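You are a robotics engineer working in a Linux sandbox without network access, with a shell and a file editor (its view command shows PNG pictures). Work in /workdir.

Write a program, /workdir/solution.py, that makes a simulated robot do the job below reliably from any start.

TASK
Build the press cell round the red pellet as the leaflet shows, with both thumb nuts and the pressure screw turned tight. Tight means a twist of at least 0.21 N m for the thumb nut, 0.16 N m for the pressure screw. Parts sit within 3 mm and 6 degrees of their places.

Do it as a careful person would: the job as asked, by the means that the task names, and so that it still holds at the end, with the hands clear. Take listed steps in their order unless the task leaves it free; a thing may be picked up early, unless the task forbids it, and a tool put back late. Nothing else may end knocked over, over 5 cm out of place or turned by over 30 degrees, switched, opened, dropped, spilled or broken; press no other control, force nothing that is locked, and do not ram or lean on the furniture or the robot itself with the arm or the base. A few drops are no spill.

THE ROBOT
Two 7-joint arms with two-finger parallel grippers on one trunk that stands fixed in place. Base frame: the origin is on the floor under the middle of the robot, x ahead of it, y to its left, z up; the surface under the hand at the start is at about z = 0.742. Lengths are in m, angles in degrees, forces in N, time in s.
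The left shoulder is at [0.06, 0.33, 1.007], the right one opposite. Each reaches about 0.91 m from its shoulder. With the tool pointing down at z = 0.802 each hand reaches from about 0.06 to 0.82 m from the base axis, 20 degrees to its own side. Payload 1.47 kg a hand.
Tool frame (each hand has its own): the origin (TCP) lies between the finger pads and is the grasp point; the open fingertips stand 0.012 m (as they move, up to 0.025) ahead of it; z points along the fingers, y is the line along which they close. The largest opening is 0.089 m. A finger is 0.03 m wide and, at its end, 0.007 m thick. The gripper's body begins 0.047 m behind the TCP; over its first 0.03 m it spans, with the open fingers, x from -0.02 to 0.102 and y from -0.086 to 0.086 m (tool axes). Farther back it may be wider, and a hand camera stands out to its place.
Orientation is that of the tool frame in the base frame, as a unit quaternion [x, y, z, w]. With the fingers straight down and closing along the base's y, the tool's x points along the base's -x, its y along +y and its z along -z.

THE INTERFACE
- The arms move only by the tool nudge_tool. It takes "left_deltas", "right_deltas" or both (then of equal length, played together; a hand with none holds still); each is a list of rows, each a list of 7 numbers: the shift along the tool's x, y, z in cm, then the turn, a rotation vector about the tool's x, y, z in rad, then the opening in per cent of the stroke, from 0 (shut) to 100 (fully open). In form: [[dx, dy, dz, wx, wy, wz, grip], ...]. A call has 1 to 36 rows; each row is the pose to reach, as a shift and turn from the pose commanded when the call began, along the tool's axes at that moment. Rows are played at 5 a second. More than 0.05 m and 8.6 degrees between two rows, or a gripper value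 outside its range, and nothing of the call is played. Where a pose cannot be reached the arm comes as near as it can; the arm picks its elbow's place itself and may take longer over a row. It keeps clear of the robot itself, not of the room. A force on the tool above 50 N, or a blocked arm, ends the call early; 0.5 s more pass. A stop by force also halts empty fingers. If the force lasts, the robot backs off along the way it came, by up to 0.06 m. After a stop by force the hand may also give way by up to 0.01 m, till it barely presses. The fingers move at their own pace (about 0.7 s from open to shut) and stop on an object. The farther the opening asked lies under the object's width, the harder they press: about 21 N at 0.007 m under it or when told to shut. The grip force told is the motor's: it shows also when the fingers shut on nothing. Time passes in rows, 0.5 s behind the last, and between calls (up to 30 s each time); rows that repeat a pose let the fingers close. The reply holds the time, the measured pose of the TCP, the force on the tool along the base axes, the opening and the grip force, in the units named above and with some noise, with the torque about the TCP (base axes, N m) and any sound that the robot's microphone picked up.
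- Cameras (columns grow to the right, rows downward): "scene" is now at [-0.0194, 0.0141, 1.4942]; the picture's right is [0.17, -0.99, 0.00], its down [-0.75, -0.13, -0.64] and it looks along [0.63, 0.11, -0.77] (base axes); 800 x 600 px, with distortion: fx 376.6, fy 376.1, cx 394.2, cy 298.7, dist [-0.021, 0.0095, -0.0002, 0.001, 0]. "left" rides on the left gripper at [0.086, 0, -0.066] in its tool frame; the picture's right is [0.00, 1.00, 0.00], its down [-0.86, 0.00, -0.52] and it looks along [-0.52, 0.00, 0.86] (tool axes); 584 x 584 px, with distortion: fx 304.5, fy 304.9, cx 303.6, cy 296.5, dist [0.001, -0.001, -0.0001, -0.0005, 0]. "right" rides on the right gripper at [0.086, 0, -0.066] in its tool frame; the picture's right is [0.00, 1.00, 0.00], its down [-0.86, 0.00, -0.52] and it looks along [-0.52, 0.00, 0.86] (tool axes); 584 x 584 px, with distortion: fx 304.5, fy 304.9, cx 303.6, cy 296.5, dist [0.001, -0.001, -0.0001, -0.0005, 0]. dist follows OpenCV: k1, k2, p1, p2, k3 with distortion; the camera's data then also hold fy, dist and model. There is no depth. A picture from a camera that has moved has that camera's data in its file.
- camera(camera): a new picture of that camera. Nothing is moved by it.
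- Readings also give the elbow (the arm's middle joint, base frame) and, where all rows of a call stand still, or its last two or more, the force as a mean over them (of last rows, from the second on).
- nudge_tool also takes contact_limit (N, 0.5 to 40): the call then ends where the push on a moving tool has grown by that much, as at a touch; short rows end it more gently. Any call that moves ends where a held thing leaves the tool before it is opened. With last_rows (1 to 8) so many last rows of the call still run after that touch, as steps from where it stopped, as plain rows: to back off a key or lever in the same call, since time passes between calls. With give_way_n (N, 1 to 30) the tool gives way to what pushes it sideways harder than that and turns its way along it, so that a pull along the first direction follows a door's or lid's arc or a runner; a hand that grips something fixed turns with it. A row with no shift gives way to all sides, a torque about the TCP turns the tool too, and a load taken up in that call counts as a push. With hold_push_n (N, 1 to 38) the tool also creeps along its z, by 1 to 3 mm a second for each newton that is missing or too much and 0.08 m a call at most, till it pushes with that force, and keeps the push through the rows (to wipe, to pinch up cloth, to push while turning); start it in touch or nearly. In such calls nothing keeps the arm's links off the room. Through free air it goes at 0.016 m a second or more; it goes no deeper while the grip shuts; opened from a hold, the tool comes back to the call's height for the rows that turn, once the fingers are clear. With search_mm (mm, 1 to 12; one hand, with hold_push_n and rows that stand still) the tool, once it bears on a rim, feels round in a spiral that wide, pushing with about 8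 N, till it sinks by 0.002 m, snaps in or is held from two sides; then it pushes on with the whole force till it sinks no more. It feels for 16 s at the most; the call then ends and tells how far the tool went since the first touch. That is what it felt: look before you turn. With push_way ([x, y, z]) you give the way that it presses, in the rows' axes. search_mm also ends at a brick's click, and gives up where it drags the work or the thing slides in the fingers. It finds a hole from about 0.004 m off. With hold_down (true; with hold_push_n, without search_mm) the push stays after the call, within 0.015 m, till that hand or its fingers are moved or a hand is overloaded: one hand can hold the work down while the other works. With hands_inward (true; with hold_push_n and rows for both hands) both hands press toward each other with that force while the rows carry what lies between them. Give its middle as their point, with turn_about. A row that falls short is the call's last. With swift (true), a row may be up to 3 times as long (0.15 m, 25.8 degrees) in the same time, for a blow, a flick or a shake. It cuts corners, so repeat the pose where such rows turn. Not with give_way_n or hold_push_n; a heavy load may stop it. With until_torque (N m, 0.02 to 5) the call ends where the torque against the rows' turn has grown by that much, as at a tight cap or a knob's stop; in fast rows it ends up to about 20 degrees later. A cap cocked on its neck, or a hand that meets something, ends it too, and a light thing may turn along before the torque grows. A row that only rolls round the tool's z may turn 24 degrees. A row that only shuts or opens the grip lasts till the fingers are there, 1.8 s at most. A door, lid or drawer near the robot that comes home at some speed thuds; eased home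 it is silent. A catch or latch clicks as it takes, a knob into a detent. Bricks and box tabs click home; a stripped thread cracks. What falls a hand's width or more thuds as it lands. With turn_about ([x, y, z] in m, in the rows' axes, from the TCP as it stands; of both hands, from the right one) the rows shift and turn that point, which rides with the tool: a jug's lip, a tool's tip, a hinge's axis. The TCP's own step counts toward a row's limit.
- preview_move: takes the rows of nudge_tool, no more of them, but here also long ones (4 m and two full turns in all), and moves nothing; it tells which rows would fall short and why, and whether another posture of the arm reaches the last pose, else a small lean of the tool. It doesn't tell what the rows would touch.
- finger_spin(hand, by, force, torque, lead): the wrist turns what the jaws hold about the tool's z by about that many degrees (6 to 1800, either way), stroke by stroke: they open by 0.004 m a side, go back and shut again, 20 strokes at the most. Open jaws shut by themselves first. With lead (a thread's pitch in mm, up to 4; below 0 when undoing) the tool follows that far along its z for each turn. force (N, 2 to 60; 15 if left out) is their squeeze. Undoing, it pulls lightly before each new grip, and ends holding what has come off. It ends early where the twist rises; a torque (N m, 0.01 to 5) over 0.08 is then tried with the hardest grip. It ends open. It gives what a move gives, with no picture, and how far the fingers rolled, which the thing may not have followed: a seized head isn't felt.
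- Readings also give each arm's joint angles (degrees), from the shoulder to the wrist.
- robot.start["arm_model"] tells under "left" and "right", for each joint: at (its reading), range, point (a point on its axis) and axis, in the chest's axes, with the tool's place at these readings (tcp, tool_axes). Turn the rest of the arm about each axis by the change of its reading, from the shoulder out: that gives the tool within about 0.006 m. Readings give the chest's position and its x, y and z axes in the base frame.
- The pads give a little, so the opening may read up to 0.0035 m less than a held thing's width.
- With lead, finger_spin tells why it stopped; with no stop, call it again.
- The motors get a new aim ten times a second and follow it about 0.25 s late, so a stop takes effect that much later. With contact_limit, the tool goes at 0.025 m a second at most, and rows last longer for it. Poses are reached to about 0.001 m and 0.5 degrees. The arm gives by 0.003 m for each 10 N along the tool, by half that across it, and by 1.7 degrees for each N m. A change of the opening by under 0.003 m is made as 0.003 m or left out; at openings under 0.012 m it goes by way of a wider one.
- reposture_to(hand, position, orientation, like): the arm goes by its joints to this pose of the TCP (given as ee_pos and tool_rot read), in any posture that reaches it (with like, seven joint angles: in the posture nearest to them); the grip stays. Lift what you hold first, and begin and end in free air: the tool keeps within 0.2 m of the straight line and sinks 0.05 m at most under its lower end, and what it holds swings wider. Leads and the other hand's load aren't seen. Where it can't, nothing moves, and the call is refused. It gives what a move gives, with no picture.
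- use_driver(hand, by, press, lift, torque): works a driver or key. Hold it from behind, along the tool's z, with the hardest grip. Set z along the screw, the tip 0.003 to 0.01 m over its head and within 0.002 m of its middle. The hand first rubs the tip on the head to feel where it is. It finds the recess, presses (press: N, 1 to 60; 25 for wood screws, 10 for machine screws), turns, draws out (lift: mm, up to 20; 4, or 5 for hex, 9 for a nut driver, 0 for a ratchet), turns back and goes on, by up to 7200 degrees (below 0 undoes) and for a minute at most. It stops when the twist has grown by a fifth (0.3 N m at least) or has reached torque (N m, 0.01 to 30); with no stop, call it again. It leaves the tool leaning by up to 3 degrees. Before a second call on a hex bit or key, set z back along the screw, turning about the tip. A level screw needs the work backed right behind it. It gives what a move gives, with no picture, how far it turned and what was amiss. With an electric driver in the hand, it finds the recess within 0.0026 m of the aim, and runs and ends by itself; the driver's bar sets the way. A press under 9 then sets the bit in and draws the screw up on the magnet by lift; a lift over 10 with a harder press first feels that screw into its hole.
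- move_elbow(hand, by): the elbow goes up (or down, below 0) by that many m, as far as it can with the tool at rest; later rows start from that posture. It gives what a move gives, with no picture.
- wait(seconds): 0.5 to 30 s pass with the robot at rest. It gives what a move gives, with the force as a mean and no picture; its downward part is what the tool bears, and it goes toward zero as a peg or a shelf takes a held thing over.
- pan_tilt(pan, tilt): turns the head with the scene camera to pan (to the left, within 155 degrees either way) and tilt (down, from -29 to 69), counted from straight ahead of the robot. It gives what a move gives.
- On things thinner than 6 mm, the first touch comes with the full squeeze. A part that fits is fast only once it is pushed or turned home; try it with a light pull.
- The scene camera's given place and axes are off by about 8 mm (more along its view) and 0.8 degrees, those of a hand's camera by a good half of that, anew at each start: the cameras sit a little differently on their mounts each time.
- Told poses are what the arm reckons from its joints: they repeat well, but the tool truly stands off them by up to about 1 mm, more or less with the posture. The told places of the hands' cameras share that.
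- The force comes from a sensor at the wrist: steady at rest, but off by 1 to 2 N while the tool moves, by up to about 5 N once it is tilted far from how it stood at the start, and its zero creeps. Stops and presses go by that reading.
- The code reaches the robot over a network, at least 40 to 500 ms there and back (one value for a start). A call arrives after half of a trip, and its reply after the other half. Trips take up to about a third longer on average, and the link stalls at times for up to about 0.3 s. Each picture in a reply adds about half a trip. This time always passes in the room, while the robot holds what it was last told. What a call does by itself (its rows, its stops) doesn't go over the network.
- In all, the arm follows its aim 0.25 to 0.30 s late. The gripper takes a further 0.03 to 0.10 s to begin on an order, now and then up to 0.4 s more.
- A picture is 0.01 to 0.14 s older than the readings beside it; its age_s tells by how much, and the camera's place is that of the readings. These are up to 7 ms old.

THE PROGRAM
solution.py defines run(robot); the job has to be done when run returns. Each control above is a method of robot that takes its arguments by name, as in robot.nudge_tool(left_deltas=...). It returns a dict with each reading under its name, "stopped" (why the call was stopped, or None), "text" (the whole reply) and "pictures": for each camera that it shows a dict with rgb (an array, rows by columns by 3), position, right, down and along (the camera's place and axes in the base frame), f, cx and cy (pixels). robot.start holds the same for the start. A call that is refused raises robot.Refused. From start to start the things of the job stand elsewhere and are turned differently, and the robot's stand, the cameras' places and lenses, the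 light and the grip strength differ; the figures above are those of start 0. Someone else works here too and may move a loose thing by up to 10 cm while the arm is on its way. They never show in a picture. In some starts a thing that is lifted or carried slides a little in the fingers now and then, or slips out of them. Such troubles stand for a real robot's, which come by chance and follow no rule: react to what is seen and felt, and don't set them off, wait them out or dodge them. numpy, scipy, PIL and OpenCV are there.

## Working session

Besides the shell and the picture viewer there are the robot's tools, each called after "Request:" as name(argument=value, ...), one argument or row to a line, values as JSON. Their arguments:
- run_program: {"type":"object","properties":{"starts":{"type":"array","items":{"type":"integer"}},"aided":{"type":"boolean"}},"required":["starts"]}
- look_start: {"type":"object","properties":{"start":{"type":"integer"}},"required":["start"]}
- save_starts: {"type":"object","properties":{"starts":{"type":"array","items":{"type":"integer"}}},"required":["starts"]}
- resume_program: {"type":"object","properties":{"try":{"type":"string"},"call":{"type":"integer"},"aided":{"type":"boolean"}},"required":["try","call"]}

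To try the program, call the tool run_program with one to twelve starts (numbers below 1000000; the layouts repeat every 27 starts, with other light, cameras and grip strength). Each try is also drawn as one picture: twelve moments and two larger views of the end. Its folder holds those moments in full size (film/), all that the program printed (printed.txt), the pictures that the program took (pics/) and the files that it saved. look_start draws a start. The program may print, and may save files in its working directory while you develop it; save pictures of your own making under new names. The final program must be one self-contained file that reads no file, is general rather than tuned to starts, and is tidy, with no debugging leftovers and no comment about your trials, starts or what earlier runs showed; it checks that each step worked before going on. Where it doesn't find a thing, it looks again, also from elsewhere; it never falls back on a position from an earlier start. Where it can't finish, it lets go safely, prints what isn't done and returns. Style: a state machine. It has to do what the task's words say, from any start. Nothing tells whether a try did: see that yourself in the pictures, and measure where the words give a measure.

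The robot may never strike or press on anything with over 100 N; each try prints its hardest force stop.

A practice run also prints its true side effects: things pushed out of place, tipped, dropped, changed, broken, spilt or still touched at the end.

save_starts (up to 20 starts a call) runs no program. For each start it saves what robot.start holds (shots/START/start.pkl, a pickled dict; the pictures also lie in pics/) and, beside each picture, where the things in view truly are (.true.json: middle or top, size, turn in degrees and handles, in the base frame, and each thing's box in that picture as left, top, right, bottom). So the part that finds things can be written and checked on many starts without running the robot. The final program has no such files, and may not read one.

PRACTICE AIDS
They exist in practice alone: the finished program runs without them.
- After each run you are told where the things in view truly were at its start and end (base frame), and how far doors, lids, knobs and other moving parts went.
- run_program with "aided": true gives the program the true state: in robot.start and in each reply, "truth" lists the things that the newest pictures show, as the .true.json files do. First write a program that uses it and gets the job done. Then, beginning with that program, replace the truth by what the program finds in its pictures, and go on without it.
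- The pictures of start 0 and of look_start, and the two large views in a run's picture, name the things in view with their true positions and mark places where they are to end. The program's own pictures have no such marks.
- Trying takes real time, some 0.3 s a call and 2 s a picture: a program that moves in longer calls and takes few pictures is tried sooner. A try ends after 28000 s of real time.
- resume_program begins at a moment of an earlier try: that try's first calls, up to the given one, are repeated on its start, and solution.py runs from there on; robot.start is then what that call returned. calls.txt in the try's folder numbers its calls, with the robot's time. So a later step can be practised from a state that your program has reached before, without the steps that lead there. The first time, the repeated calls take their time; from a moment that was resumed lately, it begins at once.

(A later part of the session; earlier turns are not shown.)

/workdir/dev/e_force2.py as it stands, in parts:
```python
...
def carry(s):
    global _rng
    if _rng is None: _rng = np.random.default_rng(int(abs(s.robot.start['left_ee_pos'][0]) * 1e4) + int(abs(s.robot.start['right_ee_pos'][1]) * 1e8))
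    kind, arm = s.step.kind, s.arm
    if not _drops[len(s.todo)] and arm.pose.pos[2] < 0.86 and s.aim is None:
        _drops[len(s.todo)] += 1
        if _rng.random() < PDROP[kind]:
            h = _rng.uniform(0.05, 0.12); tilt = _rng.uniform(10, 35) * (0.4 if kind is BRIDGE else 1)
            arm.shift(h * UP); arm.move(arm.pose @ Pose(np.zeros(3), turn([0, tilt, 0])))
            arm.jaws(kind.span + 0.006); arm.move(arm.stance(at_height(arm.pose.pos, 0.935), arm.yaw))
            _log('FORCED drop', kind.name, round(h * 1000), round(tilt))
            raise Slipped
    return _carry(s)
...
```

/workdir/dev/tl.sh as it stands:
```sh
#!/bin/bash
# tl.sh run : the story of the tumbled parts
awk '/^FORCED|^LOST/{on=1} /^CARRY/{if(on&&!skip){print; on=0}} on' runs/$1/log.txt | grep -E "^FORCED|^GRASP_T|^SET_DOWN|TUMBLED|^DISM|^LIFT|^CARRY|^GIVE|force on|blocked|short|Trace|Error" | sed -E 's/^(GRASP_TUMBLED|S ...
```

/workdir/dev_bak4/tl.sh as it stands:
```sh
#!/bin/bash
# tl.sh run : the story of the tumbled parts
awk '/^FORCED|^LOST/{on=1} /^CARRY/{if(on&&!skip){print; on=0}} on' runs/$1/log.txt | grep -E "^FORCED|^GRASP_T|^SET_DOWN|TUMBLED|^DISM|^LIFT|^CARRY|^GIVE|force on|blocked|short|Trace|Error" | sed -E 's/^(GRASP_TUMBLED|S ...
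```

Request:
run_program(
  starts=[42,43,44,45,46,47],
  aided=true,
)

```text
start 42: the program ran to its end; ended at 1544 s after 708 calls; force stops 0; side effects: none; picture: runs/031_start42/film.png
truly, at the start (base frame, m): press cell frame middle [0.615, 0.164, 0.809], turned 176.0 degrees; white insulator middle [0.583, 0.405, 0.753], turned -90.0 degrees; steel anvil middle [0.645, 0.467, 0.759], turned -90.0 degrees; beige sleeve middle [0.583, 0.343, 0.763], turned -90.0 degrees; blue jacket middle [0.707, 0.467, 0.758], turned -90.0 degrees; red pellet middle [0.645, 0.405, 0.751], turned -90.0 degrees; brass plunger middle [0.707, 0.343, 0.761], turned -90.0 degrees; black insulator middle [0.583, 0.467, 0.753], turned -90.0 degrees; blue bridge middle [0.697, -0.069, 0.755], turned -93.0 degrees; thick washer middle [0.638, -0.003, 0.755], turned -93.0 degrees; thick washer middle [0.635, -0.065, 0.755], turned -93.0 degrees; thumb nut middle [0.58, 0.0, 0.753], turned 87.0 degrees; thumb nut middle [0.577, -0.062, 0.753], turned 87.0 degrees; pressure screw middle [0.632, -0.127, 0.771], turned 87.0 degrees; white clamp tray middle [0.637, -0.065, 0.753], turned -93.0 degrees; grey piston tray middle [0.645, 0.405, 0.75], turned -90.0 degrees
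truly, at the end (base frame, m): press cell frame middle [0.473, 0.071, 0.809], turned -129.0 degrees; white insulator middle [0.474, 0.071, 0.761], turned -89.0 degrees; beige sleeve middle [0.474, 0.071, 0.792], turned 115.0 degrees; blue jacket middle [0.474, 0.071, 0.791], turned -88.0 degrees; black insulator middle [0.474, 0.072, 0.832], turned -118.0 degrees; blue bridge middle [0.474, 0.071, 0.857], turned -129.0 degrees; thick washer middle [0.517, 0.125, 0.862], turned -145.0 degrees; thick washer middle [0.43, 0.016, 0.862], turned -83.0 degrees; thumb nut middle [0.517, 0.125, 0.871], turned 114.0 degrees; thumb nut middle [0.43, 0.016, 0.871], turned 47.0 degrees; pressure screw middle [0.474, 0.071, 0.865], turned 117.0 degrees; blue lab t-shirt middle [0.486, -0.621, 0.781], its own corners (two of the hem, then the upper outer ends) [[0.622, -0.665, 0.742], [0.485, -0.639, 0.741], [0.572, -0.544, 0.743], [0.555, -0.7, 0.741]], the middle of its top edge [0.346, -0.612, 0.749], 13% lying open; grey piston tray middle [0.645, 0.405, 0.75], turned -90.0 degrees; towel middle [0.575, 0.732, 0.759], its own corners [[0.536, 0.66, 0.743], [0.499, 0.755, 0.743], [0.546, 0.878, 0.743], [0.709, 0.701, 0.743]], 34% lying open

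start 43: the program ran to its end; ended at 2006 s after 782 calls; force stops 0; side effects: none; picture: runs/031_start43/film.png
truly, at the start (base frame, m): press cell frame middle [0.563, 0.047, 0.809], turned 31.0 degrees; white insulator middle [0.588, 0.3, 0.753], turned -92.0 degrees; steel anvil middle [0.652, 0.359, 0.759], turned -92.0 degrees; beige sleeve middle [0.585, 0.238, 0.763], turned -92.0 degrees; blue jacket middle [0.714, 0.356, 0.758], turned -92.0 degrees; red pellet middle [0.65, 0.297, 0.751], turned -92.0 degrees; brass plunger middle [0.709, 0.233, 0.761], turned -92.0 degrees; black insulator middle [0.59, 0.362, 0.753], turned -92.0 degrees; blue bridge middle [0.705, -0.165, 0.755], turned -88.0 degrees; thick washer middle [0.64, -0.105, 0.755], turned -88.0 degrees; thick washer middle [0.643, -0.167, 0.755], turned -88.0 degrees; thumb nut middle [0.583, -0.108, 0.753], turned 92.0 degrees; thumb nut middle [0.585, -0.17, 0.753], turned 92.0 degrees; pressure screw middle [0.646, -0.229, 0.771], turned 92.0 degrees; grey piston tray middle [0.65, 0.297, 0.75], turned -92.0 degrees; white clamp tray middle [0.645, -0.167, 0.753], turned -88.0 degrees
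truly, at the end (base frame, m): press cell frame middle [0.495, 0.029, 0.809], turned 21.0 degrees; white insulator middle [0.495, 0.028, 0.761], turned -115.0 degrees; beige sleeve middle [0.495, 0.028, 0.792], turned 155.0 degrees; blue jacket middle [0.495, 0.028, 0.791], turned -119.0 degrees; black insulator middle [0.495, 0.028, 0.832], turned -135.0 degrees; blue bridge middle [0.495, 0.028, 0.857], turned -159.0 degrees; thick washer middle [0.429, 0.004, 0.862], turned -114.0 degrees; thumb nut middle [0.429, 0.004, 0.871], turned 111.0 degrees; thumb nut middle [0.56, 0.054, 0.871], turned 42.0 degrees; pressure screw middle [0.495, 0.028, 0.865], turned 87.0 degrees; towel middle [0.575, 0.632, 0.759], its own corners [[0.536, 0.56, 0.743], [0.499, 0.655, 0.743], [0.546, 0.778, 0.743], [0.709, 0.601, 0.743]], 34% lying open; grey piston tray middle [0.65, 0.297, 0.75], turned -92.0 degrees; blue lab t-shirt middle [0.486, -0.721, 0.781], its own corners (two of the hem, then the upper outer ends) [[0.622, -0.765, 0.742], [0.485, -0.739, 0.741], [0.572, -0.644, 0.743], [0.555, -0.8, 0.741]], the middle of its top edge [0.346, -0.712, 0.749], 13% lying open; white clamp tray middle [0.645, -0.167, 0.753], turned -88.0 degrees

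start 44: the program ran to its end; ended at 1589 s after 630 calls; force stops 0; side effects: none; picture: runs/031_start44/film.png
truly, at the start (base frame, m): press cell frame middle [0.621, -0.083, 0.809], turned -163.0 degrees; white insulator middle [0.576, 0.208, 0.753], turned -92.0 degrees; steel anvil middle [0.64, 0.268, 0.759], turned -92.0 degrees; beige sleeve middle [0.574, 0.146, 0.763], turned -92.0 degrees; blue jacket middle [0.702, 0.266, 0.758], turned -92.0 degrees; red pellet middle [0.638, 0.206, 0.751], turned -92.0 degrees; brass plunger middle [0.698, 0.142, 0.761], turned -92.0 degrees; black insulator middle [0.578, 0.27, 0.753], turned -92.0 degrees; blue bridge middle [0.702, -0.29, 0.755], turned -96.0 degrees; thick washer middle [0.646, -0.222, 0.755], turned -96.0 degrees; thick washer middle [0.64, -0.284, 0.755], turned -96.0 degrees; thumb nut middle [0.588, -0.217, 0.753], turned 84.0 degrees; thumb nut middle [0.582, -0.278, 0.753], turned 84.0 degrees; pressure screw middle [0.634, -0.346, 0.771], turned 84.0 degrees; white clamp tray middle [0.642, -0.284, 0.753], turned -96.0 degrees; grey piston tray middle [0.638, 0.206, 0.75], turned -92.0 degrees
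truly, at the end (base frame, m): press cell frame middle [0.487, -0.039, 0.809], turned 151.0 degrees; white insulator middle [0.487, -0.04, 0.761], turned -163.0 degrees; beige sleeve middle [0.487, -0.039, 0.792], turned -145.0 degrees; blue jacket middle [0.488, -0.039, 0.791], turned -166.0 degrees; black insulator middle [0.489, -0.039, 0.832], turned -162.0 degrees; blue bridge middle [0.487, -0.039, 0.857], turned -29.0 degrees; thick washer middle [0.548, -0.072, 0.862], turned 27.0 degrees; thumb nut middle [0.426, -0.006, 0.871], turned 149.0 degrees; thumb nut middle [0.549, -0.072, 0.871], turned 25.0 degrees; pressure screw middle [0.487, -0.039, 0.865], turned 128.0 degrees; towel middle [0.575, 0.532, 0.759], its own corners [[0.536, 0.46, 0.743], [0.499, 0.555, 0.743], [0.546, 0.678, 0.743], [0.709, 0.501, 0.743]], 34% lying open; white clamp tray middle [0.642, -0.284, 0.753], turned -96.0 degrees; grey piston tray middle [0.638, 0.206, 0.75], turned -92.0 degrees; blue lab t-shirt middle [0.486, -0.821, 0.781], its own corners (two of the hem, then the upper outer ends) [[0.622, -0.865, 0.742], [0.485, -0.839, 0.741], [0.572, -0.744, 0.743], [0.555, -0.9, 0.741]], the middle of its top edge [0.346, -0.812, 0.749], 13% lying open

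start 45: the program ran to its end; ended at 1614 s after 661 calls; force stops 0; side effects: none; picture: runs/031_start45/film.png
truly, at the start (base frame, m): press cell frame middle [0.615, 0.156, 0.809], turned 33.0 degrees; white insulator middle [0.57, 0.369, 0.753], turned -88.0 degrees; steel anvil middle [0.63, 0.433, 0.759], turned -88.0 degrees; beige sleeve middle [0.572, 0.307, 0.763], turned -88.0 degrees; blue jacket middle [0.692, 0.435, 0.758], turned -88.0 degrees; red pellet middle [0.632, 0.371, 0.751], turned -88.0 degrees; brass plunger middle [0.696, 0.311, 0.761], turned -88.0 degrees; black insulator middle [0.568, 0.431, 0.753], turned -88.0 degrees; blue bridge middle [0.705, -0.12, 0.755], turned -90.0 degrees; thick washer middle [0.643, -0.058, 0.755], turned -90.0 degrees; thick washer middle [0.643, -0.12, 0.755], turned -90.0 degrees; thumb nut middle [0.585, -0.058, 0.753], turned 90.0 degrees; thumb nut middle [0.585, -0.12, 0.753], turned 90.0 degrees; pressure screw middle [0.643, -0.182, 0.771], turned 90.0 degrees; white clamp tray middle [0.645, -0.12, 0.753], turned -90.0 degrees; grey piston tray middle [0.632, 0.371, 0.75], turned -88.0 degrees
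truly, at the end (base frame, m): press cell frame middle [0.478, 0.066, 0.809], turned 49.0 degrees; white insulator middle [0.478, 0.066, 0.761], turned -173.0 degrees; beige sleeve middle [0.477, 0.066, 0.792], turned 177.0 degrees; blue jacket middle [0.478, 0.066, 0.791], turned 179.0 degrees; black insulator middle [0.478, 0.066, 0.832], turned -132.0 degrees; blue bridge middle [0.478, 0.066, 0.857], turned -131.0 degrees; thumb nut middle [0.432, 0.013, 0.871], turned 114.0 degrees; thumb nut middle [0.523, 0.119, 0.871], turned 48.0 degrees; pressure screw middle [0.478, 0.066, 0.865], turned -87.0 degrees; grey piston tray middle [0.632, 0.371, 0.75], turned -88.0 degrees; blue lab t-shirt middle [0.485, -0.671, 0.781], its own corners (two of the hem, then the upper outer ends) [[0.621, -0.715, 0.742], [0.485, -0.689, 0.741], [0.571, -0.594, 0.743], [0.555, -0.75, 0.741]], the middle of its top edge [0.345, -0.662, 0.749], 13% lying open; towel middle [0.575, 0.682, 0.759], its own corners [[0.536, 0.609, 0.743], [0.499, 0.705, 0.743], [0.546, 0.828, 0.743], [0.709, 0.651, 0.743]], 34% lying open; white clamp tray middle [0.645, -0.12, 0.753], turned -90.0 degrees

start 46: the program ran to its end; ended at 1474 s after 613 calls; force stops 0; side effects: none; picture: runs/031_start46/film.png
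truly, at the start (base frame, m): press cell frame middle [0.618, 0.108, 0.809], turned -16.0 degrees; white insulator middle [0.578, 0.297, 0.753], turned -86.0 degrees; steel anvil middle [0.636, 0.363, 0.759], turned -86.0 degrees; beige sleeve middle [0.582, 0.235, 0.763], turned -86.0 degrees; blue jacket middle [0.698, 0.367, 0.758], turned -86.0 degrees; red pellet middle [0.64, 0.301, 0.751], turned -86.0 degrees; brass plunger middle [0.706, 0.243, 0.761], turned -86.0 degrees; black insulator middle [0.574, 0.358, 0.753], turned -86.0 degrees; blue bridge middle [0.696, -0.179, 0.755], turned -95.0 degrees; thick washer middle [0.64, -0.112, 0.755], turned -95.0 degrees; thick washer middle [0.634, -0.174, 0.755], turned -95.0 degrees; thumb nut middle [0.582, -0.107, 0.753], turned 85.0 degrees; thumb nut middle [0.577, -0.168, 0.753], turned 85.0 degrees; pressure screw middle [0.629, -0.235, 0.771], turned 85.0 degrees; white clamp tray middle [0.636, -0.174, 0.753], turned -95.0 degrees; grey piston tray middle [0.64, 0.301, 0.75], turned -86.0 degrees
truly, at the end (base frame, m): press cell frame middle [0.486, 0.05, 0.809], turned 36.0 degrees; white insulator middle [0.486, 0.05, 0.761], turned -105.0 degrees; beige sleeve middle [0.487, 0.05, 0.792], turned -90.0 degrees; blue jacket middle [0.486, 0.05, 0.791], turned -102.0 degrees; black insulator middle [0.487, 0.05, 0.832], turned -120.0 degrees; blue bridge middle [0.486, 0.049, 0.857], turned -144.0 degrees; thumb nut middle [0.543, 0.09, 0.871], turned 110.0 degrees; thumb nut middle [0.429, 0.009, 0.871], turned 42.0 degrees; pressure screw middle [0.486, 0.049, 0.865], turned 125.0 degrees; grey piston tray middle [0.64, 0.301, 0.75], turned -86.0 degrees; towel middle [0.575, 0.632,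 0.759], its own corners [[0.536, 0.56, 0.743], [0.499, 0.655, 0.743], [0.546, 0.778, 0.743], [0.709, 0.601, 0.743]], 34% lying open; blue lab t-shirt middle [0.486, -0.721, 0.781], its own corners (two of the hem, then the upper outer ends) [[0.622, -0.765, 0.742], [0.485, -0.739, 0.741], [0.572, -0.644, 0.743], [0.555, -0.8, 0.741]], the middle of its top edge [0.346, -0.712, 0.749], 13% lying open; white clamp tray middle [0.638, -0.174, 0.753], turned -95.0 degrees

start 47: the program ran to its end; ended at 3287 s after 2820 calls; force stops 0; side effects: none; picture: runs/031_start47/film.png
truly, at the start (base frame, m): press cell frame middle [0.637, 0.076, 0.809], turned 142.0 degrees; white insulator middle [0.623, 0.313, 0.753], turned -95.0 degrees; steel anvil middle [0.69, 0.369, 0.759], turned -95.0 degrees; beige sleeve middle [0.617, 0.251, 0.763], turned -95.0 degrees; blue jacket middle [0.752, 0.363, 0.758], turned -95.0 degrees; red pellet middle [0.685, 0.307, 0.751], turned -95.0 degrees; brass plunger middle [0.741, 0.24, 0.761], turned -95.0 degrees; black insulator middle [0.629, 0.375, 0.753], turned -95.0 degrees; blue bridge middle [0.752, -0.154, 0.755], turned -85.0 degrees; thick washer middle [0.684, -0.098, 0.755], turned -85.0 degrees; thick washer middle [0.69, -0.16, 0.755], turned -85.0 degrees; thumb nut middle [0.627, -0.103, 0.753], turned 95.0 degrees; thumb nut middle [0.632, -0.165, 0.753], turned 95.0 degrees; pressure screw middle [0.696, -0.222, 0.771], turned 95.0 degrees; white clamp tray middle [0.692, -0.16, 0.753], turned -85.0 degrees; grey piston tray middle [0.685, 0.307, 0.75], turned -95.0 degrees
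truly, at the end (base frame, m): press cell frame middle [0.489, 0.047, 0.809], turned -149.0 degrees; white insulator middle [0.489, 0.048, 0.761], turned -112.0 degrees; beige sleeve middle [0.488, 0.049, 0.792], turned -112.0 degrees; blue jacket middle [0.488, 0.048, 0.791], turned -121.0 degrees; brass plunger middle [0.489, 0.046, 0.818], turned -115.0 degrees; black insulator middle [0.631, 0.375, 0.753], turned 127.0 degrees; blue bridge middle [0.752, -0.154, 0.755], turned -85.0 degrees; thick washer middle [0.684, -0.098, 0.755], turned -85.0 degrees; thick washer middle [0.69, -0.16, 0.755], turned -85.0 degrees; thumb nut middle [0.627, -0.103, 0.753], turned 95.0 degrees; thumb nut middle [0.632, -0.165, 0.753], turned 95.0 degrees; pressure screw middle [0.696, -0.222, 0.771], turned 95.0 degrees; towel middle [0.625, 0.632, 0.759], its own corners [[0.586, 0.56, 0.743], [0.549, 0.655, 0.743], [0.596, 0.778, 0.743], [0.759, 0.601, 0.743]], 34% lying open; grey piston tray middle [0.685, 0.308, 0.75], turned -95.0 degrees; blue lab t-shirt middle [0.536, -0.721, 0.781], its own corners (two of the hem, then the upper outer ends) [[0.672, -0.765, 0.742], [0.535, -0.739, 0.741], [0.622, -0.644, 0.743], [0.605, -0.8, 0.741]], the middle of its top edge [0.396, -0.712, 0.749], 13% lying open; white clamp tray middle [0.692, -0.16, 0.753], turned -85.0 degrees
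Stopped: no progress in 'carry'
Not done: black insulator, blue bridge, washer, washer, thumb nut, thumb nut, pressure screw
```

```bash
cd /workdir; for s in 42 43 44 45 46 47; do echo == $s; dev/tl.sh 031_start$s 110 | grep -v ^CARRY | sed 's/FORCED drop //' | tr '\n' ' ' | sed 's/  */ /g' | cut -c1-1500; echo; done; grep -E "TRY black|HOLD black|LOOSE black|TUMBLED black|SEATED black|^SET_DOWN|^GRASP" runs/031_start47/log.txt | grep -A200 "LOOSE black" | cut -c1-150 | awk 'NR<=24 || NR%60==0'
```

```text
== 42
steel anvil 116 25 p28 tilt 0 (0 at 631,468) s0 >LIFT c110 beige sleeve 65 32 p41 tilt 14 (14 at 581,324) s477 >GRASP_TUMBLED c160 >SET_DOWN c167 p44 tilt 0 (0 at 631,468) s0 >LIFT c189 blue jacket 55 20 p59 tilt 0 (0 at 709,451) s0 >LIFT c260 black insulator 111 26 p93 tilt 0 (0 at 587,447) s0 >LIFT c397 blue bridge 87 6 >LIFT c454 

== 43
steel anvil 56 24 p28 tilt 0 (0 at 657,357) s0 >LIFT c115 blue bridge 88 12 >LIFT c353 pressure screw 83 35 p141 tilt 89 (90 at 594,-265) s180 >GRASP_TUMBLED c561 >SET_DOWN c572 p144 tilt 68 (70 at 590,-103) s190 >GRASP_TUMBLED c589 p147 tilt 69 (70 at 589,-101) s197 >GRASP_TUMBLED c606 p150 tilt 69 (70 at 590,-101) s203 >GRASP_TUMBLED c624 >SET_DOWN c630 p153 tilt 66 (70 at 564,-93) s205 >GRASP_TUMBLED c647 >SET_DOWN c658 p156 tilt 69 (70 at 596,-101) s211 >GRASP_TUMBLED c675 >SET_DOWN c683 p159 tilt 89 (90 at 584,-117) s220 >GRASP_TUMBLED c700 >SET_DOWN c709 p162 tilt 72 (70 at 569,-114) s176 >GRASP_TUMBLED c726 >SET_DOWN c735 p165 tilt 0 (0 at 582,-107) s0 >LIFT c756 

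== 44
steel anvil 87 18 p28 tilt 0 (0 at 639,266) s0 >LIFT c105 beige sleeve 115 21 p42 tilt 0 (0 at 567,128) s0 >LIFT c164 red pellet 62 15 p64 tilt 0 (180 at 636,174) s0 >LIFT c252 blue bridge 52 4 >LIFT c375 

== 45
beige sleeve 118 16 p37 tilt 0 (0 at 575,289) s0 >LIFT c147 blue bridge 99 7 >LIFT c344 pressure screw 71 28 p136 tilt 0 (70 at 687,-354) s0 >DISMISS c540 p141 tilt 0 (70 at 687,-354) s0 >DISMISS c552 | right hand out of reach, approached as far as the arm can: row 12 (row 12: the arm is stretched; short | right hand out of reach, approached as far as the arm can: row 1 (row 1: the arm is stretched; short b p146 tilt 0 (70 at 687,-354) s0 >DISMISS c568 | right hand out of reach, approached as far as the arm can: row 11 (row 11: the arm is stretched; short | right hand out of reach, approached as far as the arm can: row 1 (row 1: the arm is stretched; short b p151 tilt 0 (70 at 687,-354) s0 >DISMISS c582 | right hand out of reach, approached as far as the arm can: row 10 (row 10: the arm is stretched; short | right hand out of reach, approached as far as the arm can: row 1 (row 1: the arm is stretched; short b p159 tilt 66 (70 at 687,-354) s254 >GRASP_TUMBLED c601 >SET_DOWN c610 p162 tilt 0 (0 at 582,-58) s0 >LIFT c632 

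== 46
white insulator 73 17 p19 tilt 0 (0 at 578,290) s0 >LIFT c77 red pellet 54 14 p59 tilt 0 (0 at 639,294) s0 >LIFT c229 black insulator 104 26 p81 tilt 0 (0 at 576,327) s0 >LIFT c316 blue bridge 71 9 >LIFT c373 washer 109 15 p116 tilt 0 (180 at 656,-152) s0 >LIFT c456 

== 47
red pellet 89 25 p55 tilt 0 (90 at 746,286) s0 p58 tilt 0 (90 at 746,286) s0 >LIFT c233 

  LOOSE black insulator [131, 132] [628.6 374.2 745.7] yaw0.0 score 0.87 true ([629.0, 375.0, 753.0], 0)
  TUMBLED black insulator [131, 132] [628.6 374.2 745.7] tilt 0 toward 0 score 0 true ([629.0, 375.0, 753.0], 0)
  HOLD black insulator 133 was [-0.   0.  29.1] moved [0.2 0.  0.4] lean -0.0->-0.0 score 0.68 true (array([-0.8, -0.4, 28.8]), 0)
  HOLD black insulator 134 was [ 0.2  0.  29.5] moved [ 0.1 -0.1 -0.1] lean -0.0->0.0 score 0.83 true (array([ 0.1,  0.5, 28.7]), 0)
  HOLD black insulator 136 was [ 0.2  0.  29.5] moved [ 0.2 -0.  -0.2] lean -0.0->-0.0 score 0.83 true (array([ 0.2, -0. , 28.5]), 0)
  TRY black insulator off [ 0.  -0.2] [-0.2 -0.3] yaw 0.3 tilt 0.1 touch True h 88.3 stop 82.4
  HOLD black insulator 137 was [ 0.2  0.  29.5] moved [ 0.2 -0.  -0.2] lean -0.0->-0.0 score 0.84 true (array([-0.5, -0.1, 28.5]), 0)
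  TRY black insulator off [-0.1  0.2] [-0.5  0.3] yaw -0.2 tilt 0.4 touch True h 85.8 stop 82.4
  HOLD black insulator 138 was [ 0.2  0.  29.5] moved [ 0.2 -0.  -0.1] lean -0.0->-0.0 score 0.82 true (array([-0.6,  0.2, 28.9]), 0)
  TRY black insulator off [ 0.3 -0.2] [ 0.1 -0.8] yaw 0.1 tilt 0.8 touch True h 89.6 stop 82.4
  HOLD black insulator 139 was [ 0.2  0.  29.5] moved [ 0.1 -0.  -0.1] lean -0.0->0.0 score 0.82 true (array([-0.3,  0.1, 28.8]), 1)
  TRY black insulator off [0.4 0.3] [ 0.4 -0.7] yaw 0.1 tilt 0.6 touch True h 89.3 stop 82.4
  HOLD black insulator 140 was [ 0.2  0.  29.5] moved [ 0.2 -0.  -0.1] lean -0.0->0.0 score 0.82 true (array([-0.8, -0.2, 29.2]), 1)
  TRY black insulator off [-0.7 -0.5] [-0.3 -0.9] yaw 0.1 tilt 0.3 touch True h 89.1 stop 82.4
  HOLD black insulator 141 was [ 0.2  0.  29.5] moved [ 0.2 -0.  -0.2] lean -0.0->0.0 score 0.83 true (array([-0.4, -0.1, 29.4]), 0)
  TRY black insulator off [ 0.7 -0.5] [-0.  -1.3] yaw -0.4 tilt 0.3 touch True h 88.5 stop 82.4
  HOLD black insulator 142 was [ 0.2  0.  29.5] moved [ 0.2 -0.  -0.1] lean -0.0->0.0 score 0.82 true (array([-0.3, -0.7, 29. ]), 0)
  TRY black insulator off [-0.1  0.7] [-0.4  0.7] yaw 0.1 tilt 0.8 touch True h 85.4 stop 82.4
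  HOLD black insulator 143 was [ 0.2  0.  29.5] moved [ 0.2 -0.  -0.1] lean -0.0->-0.0 score 0.82 true (array([-0.6, -0.2, 28.8]), 1)
  TRY black insulator off [-0.6 -0.9] [-0.3 -1.1] yaw 0.1 tilt 0.5 touch True h 89.9 stop 82.4
  HOLD black insulator 144 was [ 0.2  0.  29.5] moved [ 0.2 -0.  -0.1] lean -0.0->0.0 score 0.82 true (array([-0.7, -0.4, 29.1]), 1)
  TRY black insulator off [0.7 0.3] [ 0.1 -0.3] yaw 0.1 tilt 0.6 touch True h 89.8 stop 82.4
  HOLD black insulator 145 was [ 0.2  0.  29.5] moved [ 0.2 -0.  -0.1] lean -0.0->0.0 score 0.80 true (array([-0.8, -0.2, 29.4]), 0)
  TRY black insulator off [-1.1 -0.7] [-0.9 -1.2] yaw -0.1 tilt 0.3 touch True h 89.4 stop 82.4
  TRY black insulator off [0.1 0.9] [-0.1  0.1] yaw -0.1 tilt 0.1 touch True h 89.8 stop 82.4
  HOLD black insulator 201 was [ 0.4  0.  28. ] moved [-0.1  0.   0. ] lean 0.3->0.3 score 0.62 true (array([-0.8, -0.6, 27.5]), 3)
  TRY black insulator off [-0.2  0.9] [-0.4  0.7] yaw 0.2 tilt 0.2 touch True h 89.9 stop 82.4
  TRY black insulator off [-1.3 -0.7] [-1.9 -1.3] yaw 0.5 tilt 0.3 touch True h 88.6 stop 82.4
  HOLD black insulator 302 was [ 0.2  0.  29. ] moved [-0.  0.  0.] lean -0.0->0.0 score 0.81 true (array([-0.1, -0.7, 29. ]), 1)
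  TRY black insulator off [-0.1  0.1] [-0.2 -0.7] yaw 0.2 tilt 0.4 touch True h 89.2 stop 82.4
  HOLD black insulator 371 was [ 0.2 -0.  28.7] moved [ 0.1 -0.1 -0.1] lean 0.1->0.1 score 0.78 true (array([-0.7, -0.7, 28.4]), 1)
  HOLD black insulator 403 was [ 0.2 -0.  28.7] moved [-0.  -0.   0.1] lean 0.1->0.1 score 0.62 true (array([-0.8, -0.4, 28.6]), 4)
  TRY black insulator off [ 1.1 -0.4] [ 0.4 -0.9] yaw 0.0 tilt 0.7 touch True h 89.5 stop 82.4
  HOLD black insulator 474 was [ 0.1  0.  28.3] moved [ 0.1 -0.  -0.2] lean -0.2->-0.2 score 0.76 true (array([-0.7, -0.5, 28.1]), 0)
  TRY black insulator off [0.4 0.4] [0.5 0.2] yaw 0.2 tilt 0.2 touch True h 90.2 stop 82.4
  TRY black insulator off [-1.9  1.3] [-1.3  0.4] yaw -0.1 tilt 0.3 touch True h 89.5 stop 82.4
  HOLD black insulator 575 was [ 0.2  0.  29. ] moved [ 0.1 -0.  -0. ] lean 0.1->0.1 score 0.76 true (array([-0.3, -0.9, 28.2]), 0)
```

```bash
cd /workdir && wc -l dev/p*.py && cat dev/build.py && cat dev/p1_vision.py
```

```text
  419 dev/p1_vision.py
  296 dev/p2_parts.py
  211 dev/p3_arm.py
  581 dev/p4_job.py
  139 dev/p9_dev.py
 1646 total
"""build.py [final] [stop=state:index] [resume=runs/X/s0123_state.pkl] [exp=file]"""
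import sys,os
a=dict(x.split('=') if '=' in x else (x,1) for x in sys.argv[1:])
s=''.join(open(f'/workdir/dev/{f}.py').read() for f in ('p1_vision','p2_parts','p3_arm','p4_job'))
if 'final' not in a:
    st=a.get('stop'); st=(st.split(':')[0],int(st.split(':')[1])) if st else None
    r=a.get('resume'); r=(os.path.basename(r)[6:-4],open(r,'rb').read()) if r else None
    s+=f"\nSTOP_AT={st!r}\nRESUME={r!r}\nEXPERIMENT=None\nSTATES='run_down lift prepare find_frame draw_frame find_part grasp carry seat search tighten release inspect lost set_down grasp_tumbled review withdraw give_up centre regrip dismiss'.split()\n"
    s+=open('/workdir/dev/p9_dev.py').read()
    if 'exp' in a: s+=open(a['exp']).read()
open('/workdir/solution.py','w').write(s); compile(s,'solution.py','exec')
"""Builds the press cell round the red pellet, as a state machine.

Each hand camera is calibrated on its own fingers.  Things are found and
measured by fitting their outlines to the pictures, set down by touch, and
checked in a new picture before the next step of the leaflet begins.
Lengths are in m, except in the tables of shapes, which are in mm.
"""
from collections import Counter
from contextlib import suppress
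from copy import copy
from dataclasses import dataclass
from itertools import product

import cv2
import numpy as np
from scipy.spatial.transform import Rotation

MM = 0.001
UP = np.array([0.0, 0.0, 1.0])
BENCH_Z = 0.742
TRAY_FLOOR = 0.0037


# ------------------------------------------------------------------ geometry

def turn(vector_deg):
    return Rotation.from_rotvec(np.radians(vector_deg)).as_matrix()


def heading(deg):
    return np.array([np.cos(np.radians(deg)), np.sin(np.radians(deg)), 0.0])


def bearing(vector):
    return float(np.degrees(np.arctan2(vector[1], vector[0])))


def wrapped(deg, period=360.0):
    return (deg + period / 2) % period - period / 2


def apart(a, b):
    """The level distance between two points."""
    return float(np.hypot(a[0] - b[0], a[1] - b[1]))


def at_height(point, z):
    return np.array([point[0], point[1], z])


@dataclass
class Pose:
    pos: np.ndarray
    rot: np.ndarray

    @staticmethod
    def upright(pos, yaw=0.0):
        return Pose(np.array(pos, float), turn(UP * yaw))

    @property
    def yaw(self):
        return bearing(self.rot[:, 0])

    @property
    def tilt(self):
        return float(np.degrees(np.arccos(self.rot[2, 2].clip(-1, 1))))

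    def outer(self, points):
        return np.asarray(points) @ self.rot.T + self.pos

    def inner(self, points):
        return (np.asarray(points) - self.pos) @ self.rot

    def inverse(self):
        return Pose(-self.rot.T @ self.pos, self.rot.T)

    def __matmul__(self, other):
        return Pose(self.outer(other.pos), self.rot @ other.rot)

    def moved(self, step):
        """Shifted (mm) and turned (degrees) along its own axes."""
        return self @ Pose(step[:3] * MM, turn(step[3:]))


def rays_hit_box(points, eye, box):
    """Whether the lines from the points to the eye pass through the box."""
    ray = eye - points
    ray = np.where(np.abs(ray) < 1e-9, 1e-9, ray)
    a, b = (box[0::2] - points) / ray, (box[1::2] - points) / ray
    return np.minimum(a, b).max(-1).clip(0) < np.maximum(a, b).min(-1).clip(max=1)


def rays_hit_tube(points, eye, tube):
    x, bore, radius, foot, top = tube
    ray, start = eye - points, points[:, :2] - [x, 0.0]
    rise = np.where(np.abs(ray[:, 2]) < 1e-9, 1e-9, ray[:, 2])
    a, b = (foot - points[:, 2]) / rise, (top - points[:, 2]) / rise
    first, last = np.minimum(a, b).clip(0), np.maximum(a, b).clip(max=1)
    nearest = -(start * ray[:, :2]).sum(1) / ((ray[:, :2] ** 2).sum(1) + 1e-12)
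    spans = [np.hypot(*(start + t[:, None] * ray[:, :2]).T)
             for t in (first, last, np.clip(nearest, first, last))]
    return (first < last) & (spans[2] < radius) & (np.maximum(spans[0], spans[1]) > bore)


class Shape:
    """A part's body and edges, from the middle of its underside.

    tubes: (x, bore radius, radius, foot, top); rims: round edges that show from
    above (x, radius, z); hems: those lower down; slab: (half length, half width, foot, top).
    """
    SKIN = 0.4 * MM

    def __init__(self, tubes, rims, hems=(), slab=None):
        self.tubes = np.array(tubes) * MM
        self.rims = np.array(rims) * MM
        self.rings = np.array([*rims, *hems]) * MM
        self.slab = None if slab is None else np.array(slab) * MM

    def hides(self, points, eye):
        hidden = np.zeros(len(points), bool)
        for tube in self.tubes:
            skin = self.SKIN * np.array([0, tube[1] > 0, -1, 1, -1])
            hidden |= rays_hit_tube(points, eye, tube + skin)
        if self.slab is not None:
            length, width, foot, top = self.slab + self.SKIN * np.array([-1, -1, 1, -1])
            hidden |= rays_hit_box(points, eye, np.array([-length, length, -width, width, foot, top]))
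        return hidden

    def outline(self, eye):
        """Points and directions of the edges that face the eye."""
        points, ways = [], []

        def line(a, b, spacing):
            a, b = np.array(a), np.array(b)
            count = max(2, int(np.linalg.norm(b - a) / spacing))
            points.append(np.linspace(a, b, count))
            ways.append(np.tile((b - a) / np.linalg.norm(b - a), (count, 1)))

        for x, radius, z in self.rings:
            angles = np.linspace(0, 2 * np.pi, int(16 + 2400 * radius), endpoint=False)
            cos, sin = np.cos(angles), np.sin(angles)
            points.append(np.c_[x + radius * cos, radius * sin, z + 0 * cos])
            ways.append(np.c_[-sin, cos, 0 * cos])
        for x, _, radius, foot, top in self.tubes:
            span = np.hypot(eye[0] - x, eye[1])
            if span > 2 * radius and (top - foot) * span > 0.003 * np.linalg.norm(eye):
                for side in (1, -1):
                    angle = np.arctan2(eye[1], eye[0] - x) + side * np.arccos(radius / span)
                    rim = [x + radius * np.cos(angle), radius * np.sin(angle)]
                    line(rim + [foot + 1.5 * MM], rim + [top - 1.5 * MM], 0.0015 + (top - foot) / 40)
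        if self.slab is not None:
            length, width, foot, top = self.slab
            corner = 7 * MM
            for z in (foot, top):
                for side in (1, -1):
                    line([corner - length, side * width, z], [length - corner, side * width, z], 0.004)
                    line([side * length, corner - width, z], [side * length, width - corner, z], 0.002)
        points, ways = np.vstack(points), np.vstack(ways)
        shown = ~self.hides(points, eye)
        return points[shown], ways[shown]


# ------------------------------------------------------- the hand and its camera

STROKE = 0.089
CAMERA_MOUNT = Pose(np.array([0.086, 0.0, -0.066]),
                    turn([0, -31.15, 0]) @ turn([0, 0, 90]))

# Straight edges of one finger's outline (mm, from its pad with the jaws open),
# each with the number of points that are measured on it.
FINGER_EDGES = [((-14.3, 0.0, -19.3), (-14.3, 0.0, 7.7), 14),
                ((-10.8, 0.05, 12.2), (11.2, 0.05, 12.2), 10),
                ((15.5, 2.5, 11.75), (15.5, 5.5, 11.75), 3),
                ((16.25, 6.9, 9.7), (16.25, 6.9, -1.3), 6),
                ((8.25, 13.9, -0.3), (8.25, 13.9, -19.3), 10),
                ((8.65, 19.5, -32.9), (8.65, 29.0, -42.4), 8)]
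FINGER_BOXES = np.array([(-16, 17, -0.6, 8, -28, 13), (-10, 10, 0, 15, -40, 4),
                         (-13, 14, 2, 21, -48, -22), (-13, 14, 8, 44, -62, -35)]) * MM
PALM_BOX = np.array([-22, 22, -56, 56, -150, -45]) * MM


def finger_advance(width):
    """How far the fingers stand ahead of where they are when fully open."""
    return np.sqrt(0.055 ** 2 - (width / 2 - 0.009) ** 2) - 0.04204


def tip_ahead(width):
    return 0.012 + finger_advance(width)


def finger_outline(width):
    points, ways = [], []
    for side in (1, -1):
        for a, b, count in FINGER_EDGES:
            line = np.linspace(a, b, count) * MM + [0, width / 2, finger_advance(width)]
            way = (line[-1] - line[0]) / np.linalg.norm(line[-1] - line[0])
            points.append(line * [1, side, 1])
            ways.append(np.tile(way * [side, 1, side], (count, 1)))
    return np.vstack(points), np.vstack(ways)


def hand_boxes(width):
    boxes = FINGER_BOXES + np.repeat([0, width / 2, finger_advance(width)], 2)
    return [PALM_BOX, *boxes, *(boxes[:, [0, 1, 3, 2, 4, 5]] * [1, 1, -1, -1, 1, 1])]


def sample(image, pixels, how=cv2.INTER_LINEAR):
    flat = pixels.reshape(1, -1, 2).astype(np.float32)
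    parts = [cv2.remap(image, flat[:, i:i + 30000], None, how, borderMode=cv2.BORDER_REPLICATE)
             for i in range(0, flat.shape[1], 30000)]
    return np.concatenate(parts, 1).reshape(*pixels.shape[:-1], -1)


class Picture:
    """A hand camera's picture, with the place of the tool and of the camera."""

    def __init__(self, shot, tcp, width, mount):
        self.rgb = shot["rgb"].astype(np.float32)
        self.lens = (shot["f"], shot.get("fy", shot["f"]), shot["cx"], shot["cy"],
                     *shot.get("dist", [0] * 5))
        axes = Rotation.from_matrix(np.c_[shot["right"], shot["down"], shot["along"]]).as_matrix()
        self.tool = Pose(np.array(tcp, float), axes @ CAMERA_MOUNT.rot.T)
        self.camera = self.tool @ mount
        self.width = width
        self.smooth = cv2.GaussianBlur(self.rgb, (0, 0), 0.7)
        steps = np.linalg.norm(self.smooth[:, 1:] - self.smooth[:, :-1], axis=2)
        self.grain = max(0.8, float(np.median(steps)))
        self.covers = []

    def bare(self):
        picture = copy(self)
        picture.covers = []
        return picture

    def behind(self, things):
        """The same picture, with these things (shape, pose) known to hide what lies behind them."""
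        picture = copy(self)
        picture.covers = self.covers + things
        return picture

    def to_pixels(self, points):
        """From the camera's own axes to pixels."""
        fx, fy, cx, cy, k1, k2, p1, p2, k3 = self.lens
        depth = np.maximum(points[..., 2], 0.01)
        x, y = (points[..., 0] / depth).clip(-3, 3), (points[..., 1] / depth).clip(-3, 3)
        r2 = x * x + y * y
        scale = 1 + r2 * (k1 + r2 * (k2 + r2 * k3))
        return np.stack([cx + fx * (x * scale + 2 * p1 * x * y + p2 * (r2 + 2 * x * x)),
                         cy + fy * (y * scale + 2 * p2 * x * y + p1 * (r2 + 2 * y * y))], -1)

    def project(self, points):
        return self.to_pixels(self.camera.inner(points))

    def colours(self, points):
        return sample(self.smooth, self.project(points))

    def shows(self, points):
        """Which points are in the picture, and behind neither the hand nor a known thing."""
        pixels = self.project(points)
        shown = ((pixels > 5) & (pixels < np.array(self.rgb.shape[1::-1]) - 6)).all(1)
        local, eye = self.tool.inner(points), self.tool.inner(self.camera.pos)
        for box in hand_boxes(self.width):
            shown &= ~rays_hit_box(local, eye, box)
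        for shape, pose in self.covers:
            shown &= ~shape.hides(pose.inner(points), pose.inner(self.camera.pos))
        return shown

    def trace(self, shape, pose):
        """The points of a thing's outline that are in view, with their pixels and normals; and their share."""
        points, ways = shape.outline(pose.inner(self.camera.pos))
        shown = self.shows(pose.outer(points))
        pixels, normals = with_normals(lambda p: self.project(pose.outer(p)), points[shown], ways[shown])
        return points[shown], pixels, normals, shown.mean()

    def edges(self, pixels, normals, reach, brightening=False):
        """The offset and strength of the likeliest edge across each outline point."""
        across = np.arange(-reach - 1.5, reach + 1.51, 0.5)
        along = normals[:, ::-1] * [1, -1]
        grid = (pixels[:, None, None] + across[:, None, None] * normals[:, None, None]
                + np.array([-1.0, 0.0, 1.0])[:, None] * along[:, None, None])
        profile = sample(self.rgb, grid, cv2.INTER_CUBIC).mean(2)
        step = profile[:, 2:] - profile[:, :-2]
        size = step.mean(2) if brightening else np.linalg.norm(step, axis=2)
        before, here, after, across = size[:, :-2], size[:, 1:-1], size[:, 2:], across[2:-2]
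        peaks = here * ((here >= before) & (here > after))
        pick = np.arange(len(pixels)), np.argmax(peaks * np.exp(-0.7 * (across / reach) ** 2), 1)
        bend = np.minimum(before[pick] - 2 * here[pick] + after[pick], -1e-6)
        return across[pick[1]] + (0.25 * (before[pick] - after[pick]) / bend).clip(-0.5, 0.5), peaks[pick]

    def agreement(self, pixels, normals):
        """For each outline point, from -1 to 1: whether an edge runs along it."""
        along = normals[:, ::-1] * [1, -1]
        power = [((sample(self.smooth, pixels + way) - sample(self.smooth, pixels - way)) ** 2).sum(1)
                 for way in (0.8 * normals, 0.8 * along)]
        return (power[0] - 3 * power[1]) / (power[0] + 3 * power[1] + (4 * self.grain) ** 2)

    def edge_maps(self, count):
        """For so many directions, round half a turn: how much of an edge faces that way near each pixel."""
        dy, dx = np.gradient(self.smooth, axis=(0, 1))
        total = (dx * dx + dy * dy).sum(2)
        across = [((cos * dx + sin * dy) ** 2).sum(2) for cos, sin, _ in map(heading, np.arange(count) * 180 / count)]
        return np.array([cv2.GaussianBlur(((4 * power - 3 * total) / (total + (4 * self.grain) ** 2)).clip(0), (0, 0), 2)
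                         for power in across])


def with_normals(project, points, ways):
    pixels = project(points)
    along = project(points + 0.1 * MM * ways) - pixels
    along /= np.linalg.norm(along, axis=1, keepdims=True) + 1e-12
    return pixels, along[:, ::-1] * [1, -1]


def robust_step(residuals, values, spread, scale, rounds=4):
    """Least squares that discounts outliers; spread is how far each value may be from zero."""
    values, free = values.copy(), np.flatnonzero(spread)
    base = residuals(values)
    slopes = np.stack([(residuals(values + 0.01 * np.eye(len(values))[i]) - base) / 0.01 for i in free], 1)
    step = np.zeros(len(free))
    for k in range(rounds):
        weights = 1 / (1 + ((base + slopes @ step) / (scale * (2 if k == 0 else 1))) ** 2)
        prior = 1 / spread[free] ** 2
        step = -np.linalg.solve(slopes.T @ (slopes * weights[:, None]) + np.diag(prior),
                                slopes.T @ (weights * base) + prior * values[free])
    values[free] += step
    return values


def calibrate(pictures):
    """The camera's true mount, from the fingers' outline; and the share of it that fits."""
    shifts = np.stack(np.meshgrid(*[np.arange(-20, 20.1, 1.25)] * 3), -1).reshape(-1, 3)
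    votes = np.zeros(len(shifts))
    for picture in pictures:
        points, ways = finger_outline(picture.width)
        _, normals = with_normals(lambda p: picture.to_pixels(CAMERA_MOUNT.inner(p)), points, ways)
        pixels = picture.to_pixels(CAMERA_MOUNT.inner(points) - shifts[:, None] * MM)
        light = np.log(8 + picture.smooth.mean(2))
        votes += (sample(light, pixels + 3 * normals) - sample(light, pixels - 3 * normals)).clip(-0.4, 0.4).mean((1, 2))
    mounts = []
    for _ in range(5):
        best = shifts[np.argmax(votes)]
        mounts.append(refine_mount(pictures, best))
        votes[np.linalg.norm(shifts - best, axis=1) < 4] = -np.inf
    return max(mounts, key=lambda mount: mount[1])


def refine_mount(pictures, shift):
    values = np.r_[shift, np.zeros(3 + len(pictures))]
    spread = np.r_[[25.0] * 3, [2.0] * 3, [0.6] * len(pictures)]

    def outline(values, i):
        mount = CAMERA_MOUNT.moved(values[:6])
        return with_normals(lambda p: pictures[i].to_pixels(mount.inner(p)),
                            *finger_outline(pictures[i].width + values[6 + i] * MM))

    for reach in (7, 5, 4, 3, 2, 2):
        found = []
        for i, picture in enumerate(pictures):
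            pixels, normals = outline(values, i)
            offsets, strength = picture.edges(pixels, normals, reach, brightening=True)
            found.append((pixels + offsets[:, None] * normals, normals, strength > 2 * picture.grain))

        def misses(values):
            return np.concatenate([((outline(values, i)[0] - marks) * normals).sum(1)[clear]
                                   for i, (marks, normals, clear) in enumerate(found)])

        values = robust_step(misses, values, spread, reach / 5)
    return CAMERA_MOUNT.moved(values[:6]), np.sum(np.abs(misses(values)) < 0.6) / (len(pixels) * len(pictures))


# --------------------------------------------------------------- measuring things

@dataclass
class Match:
    pose: Pose
    score: float  # how well the picture's edges follow the outline, up to 1
    share: float  # how much of the outline is in view


def fit(pictures, shape, guess, spread, reaches=(4, 2.5, 1.5)):
    """Fits a shape's outline to pictures.

    spread: how far the pose may differ from the guess along (mm) and about
    (degrees) its own axes; a zero holds that value.
    """
    spread = np.array(spread, float)
    values = np.zeros(6)
    for reach in reaches:
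        found = []
        for picture in pictures:
            points, pixels, normals, _ = picture.trace(shape, guess.moved(values))
            if len(points) >= 8:
                offsets, strength = picture.edges(pixels, normals, reach)
                clear = strength > 3 * picture.grain
                found.append((picture, points[clear], (pixels + offsets[:, None] * normals)[clear], normals[clear]))
        if sum(len(entry[1]) for entry in found) < 8:
            return Match(guess, 0.0, 0.0)

        def misses(values):
            pose = guess.moved(values)
            return np.concatenate([((picture.project(pose.outer(points)) - marks) * normals).sum(1)
                                   for picture, points, marks, normals in found])

        values = robust_step(misses, values, spread / 2, reach / 2.5)
    pose = guess.moved(values)
    views = [(picture, *picture.trace(shape, pose)) for picture in pictures]
    votes = [picture.agreement(pixels, normals) for picture, points, pixels, normals, _ in views if len(points)]
    return Match(pose, float(np.concatenate(votes).mean()) if votes else 0.0, max(view[4] for view in views))


def evidence(pictures, shape, pose, toll=0.35):
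    """How many pixels of an outline run along the pictures' edges, less a toll on every pixel of it."""
    total = 0.0
    for picture in pictures:
        _, pixels, normals, _ = picture.trace(shape, pose)
        if len(pixels) > 1:
            votes = np.max([picture.agreement(pixels + off * normals, normals) for off in (-1, 0, 1)], 0)
            steps = np.linalg.norm(np.diff(pixels, axis=0, append=np.inf), axis=1)
            total += (votes - toll) @ np.minimum(steps, np.roll(steps, 1)).clip(max=6)
    return total
```

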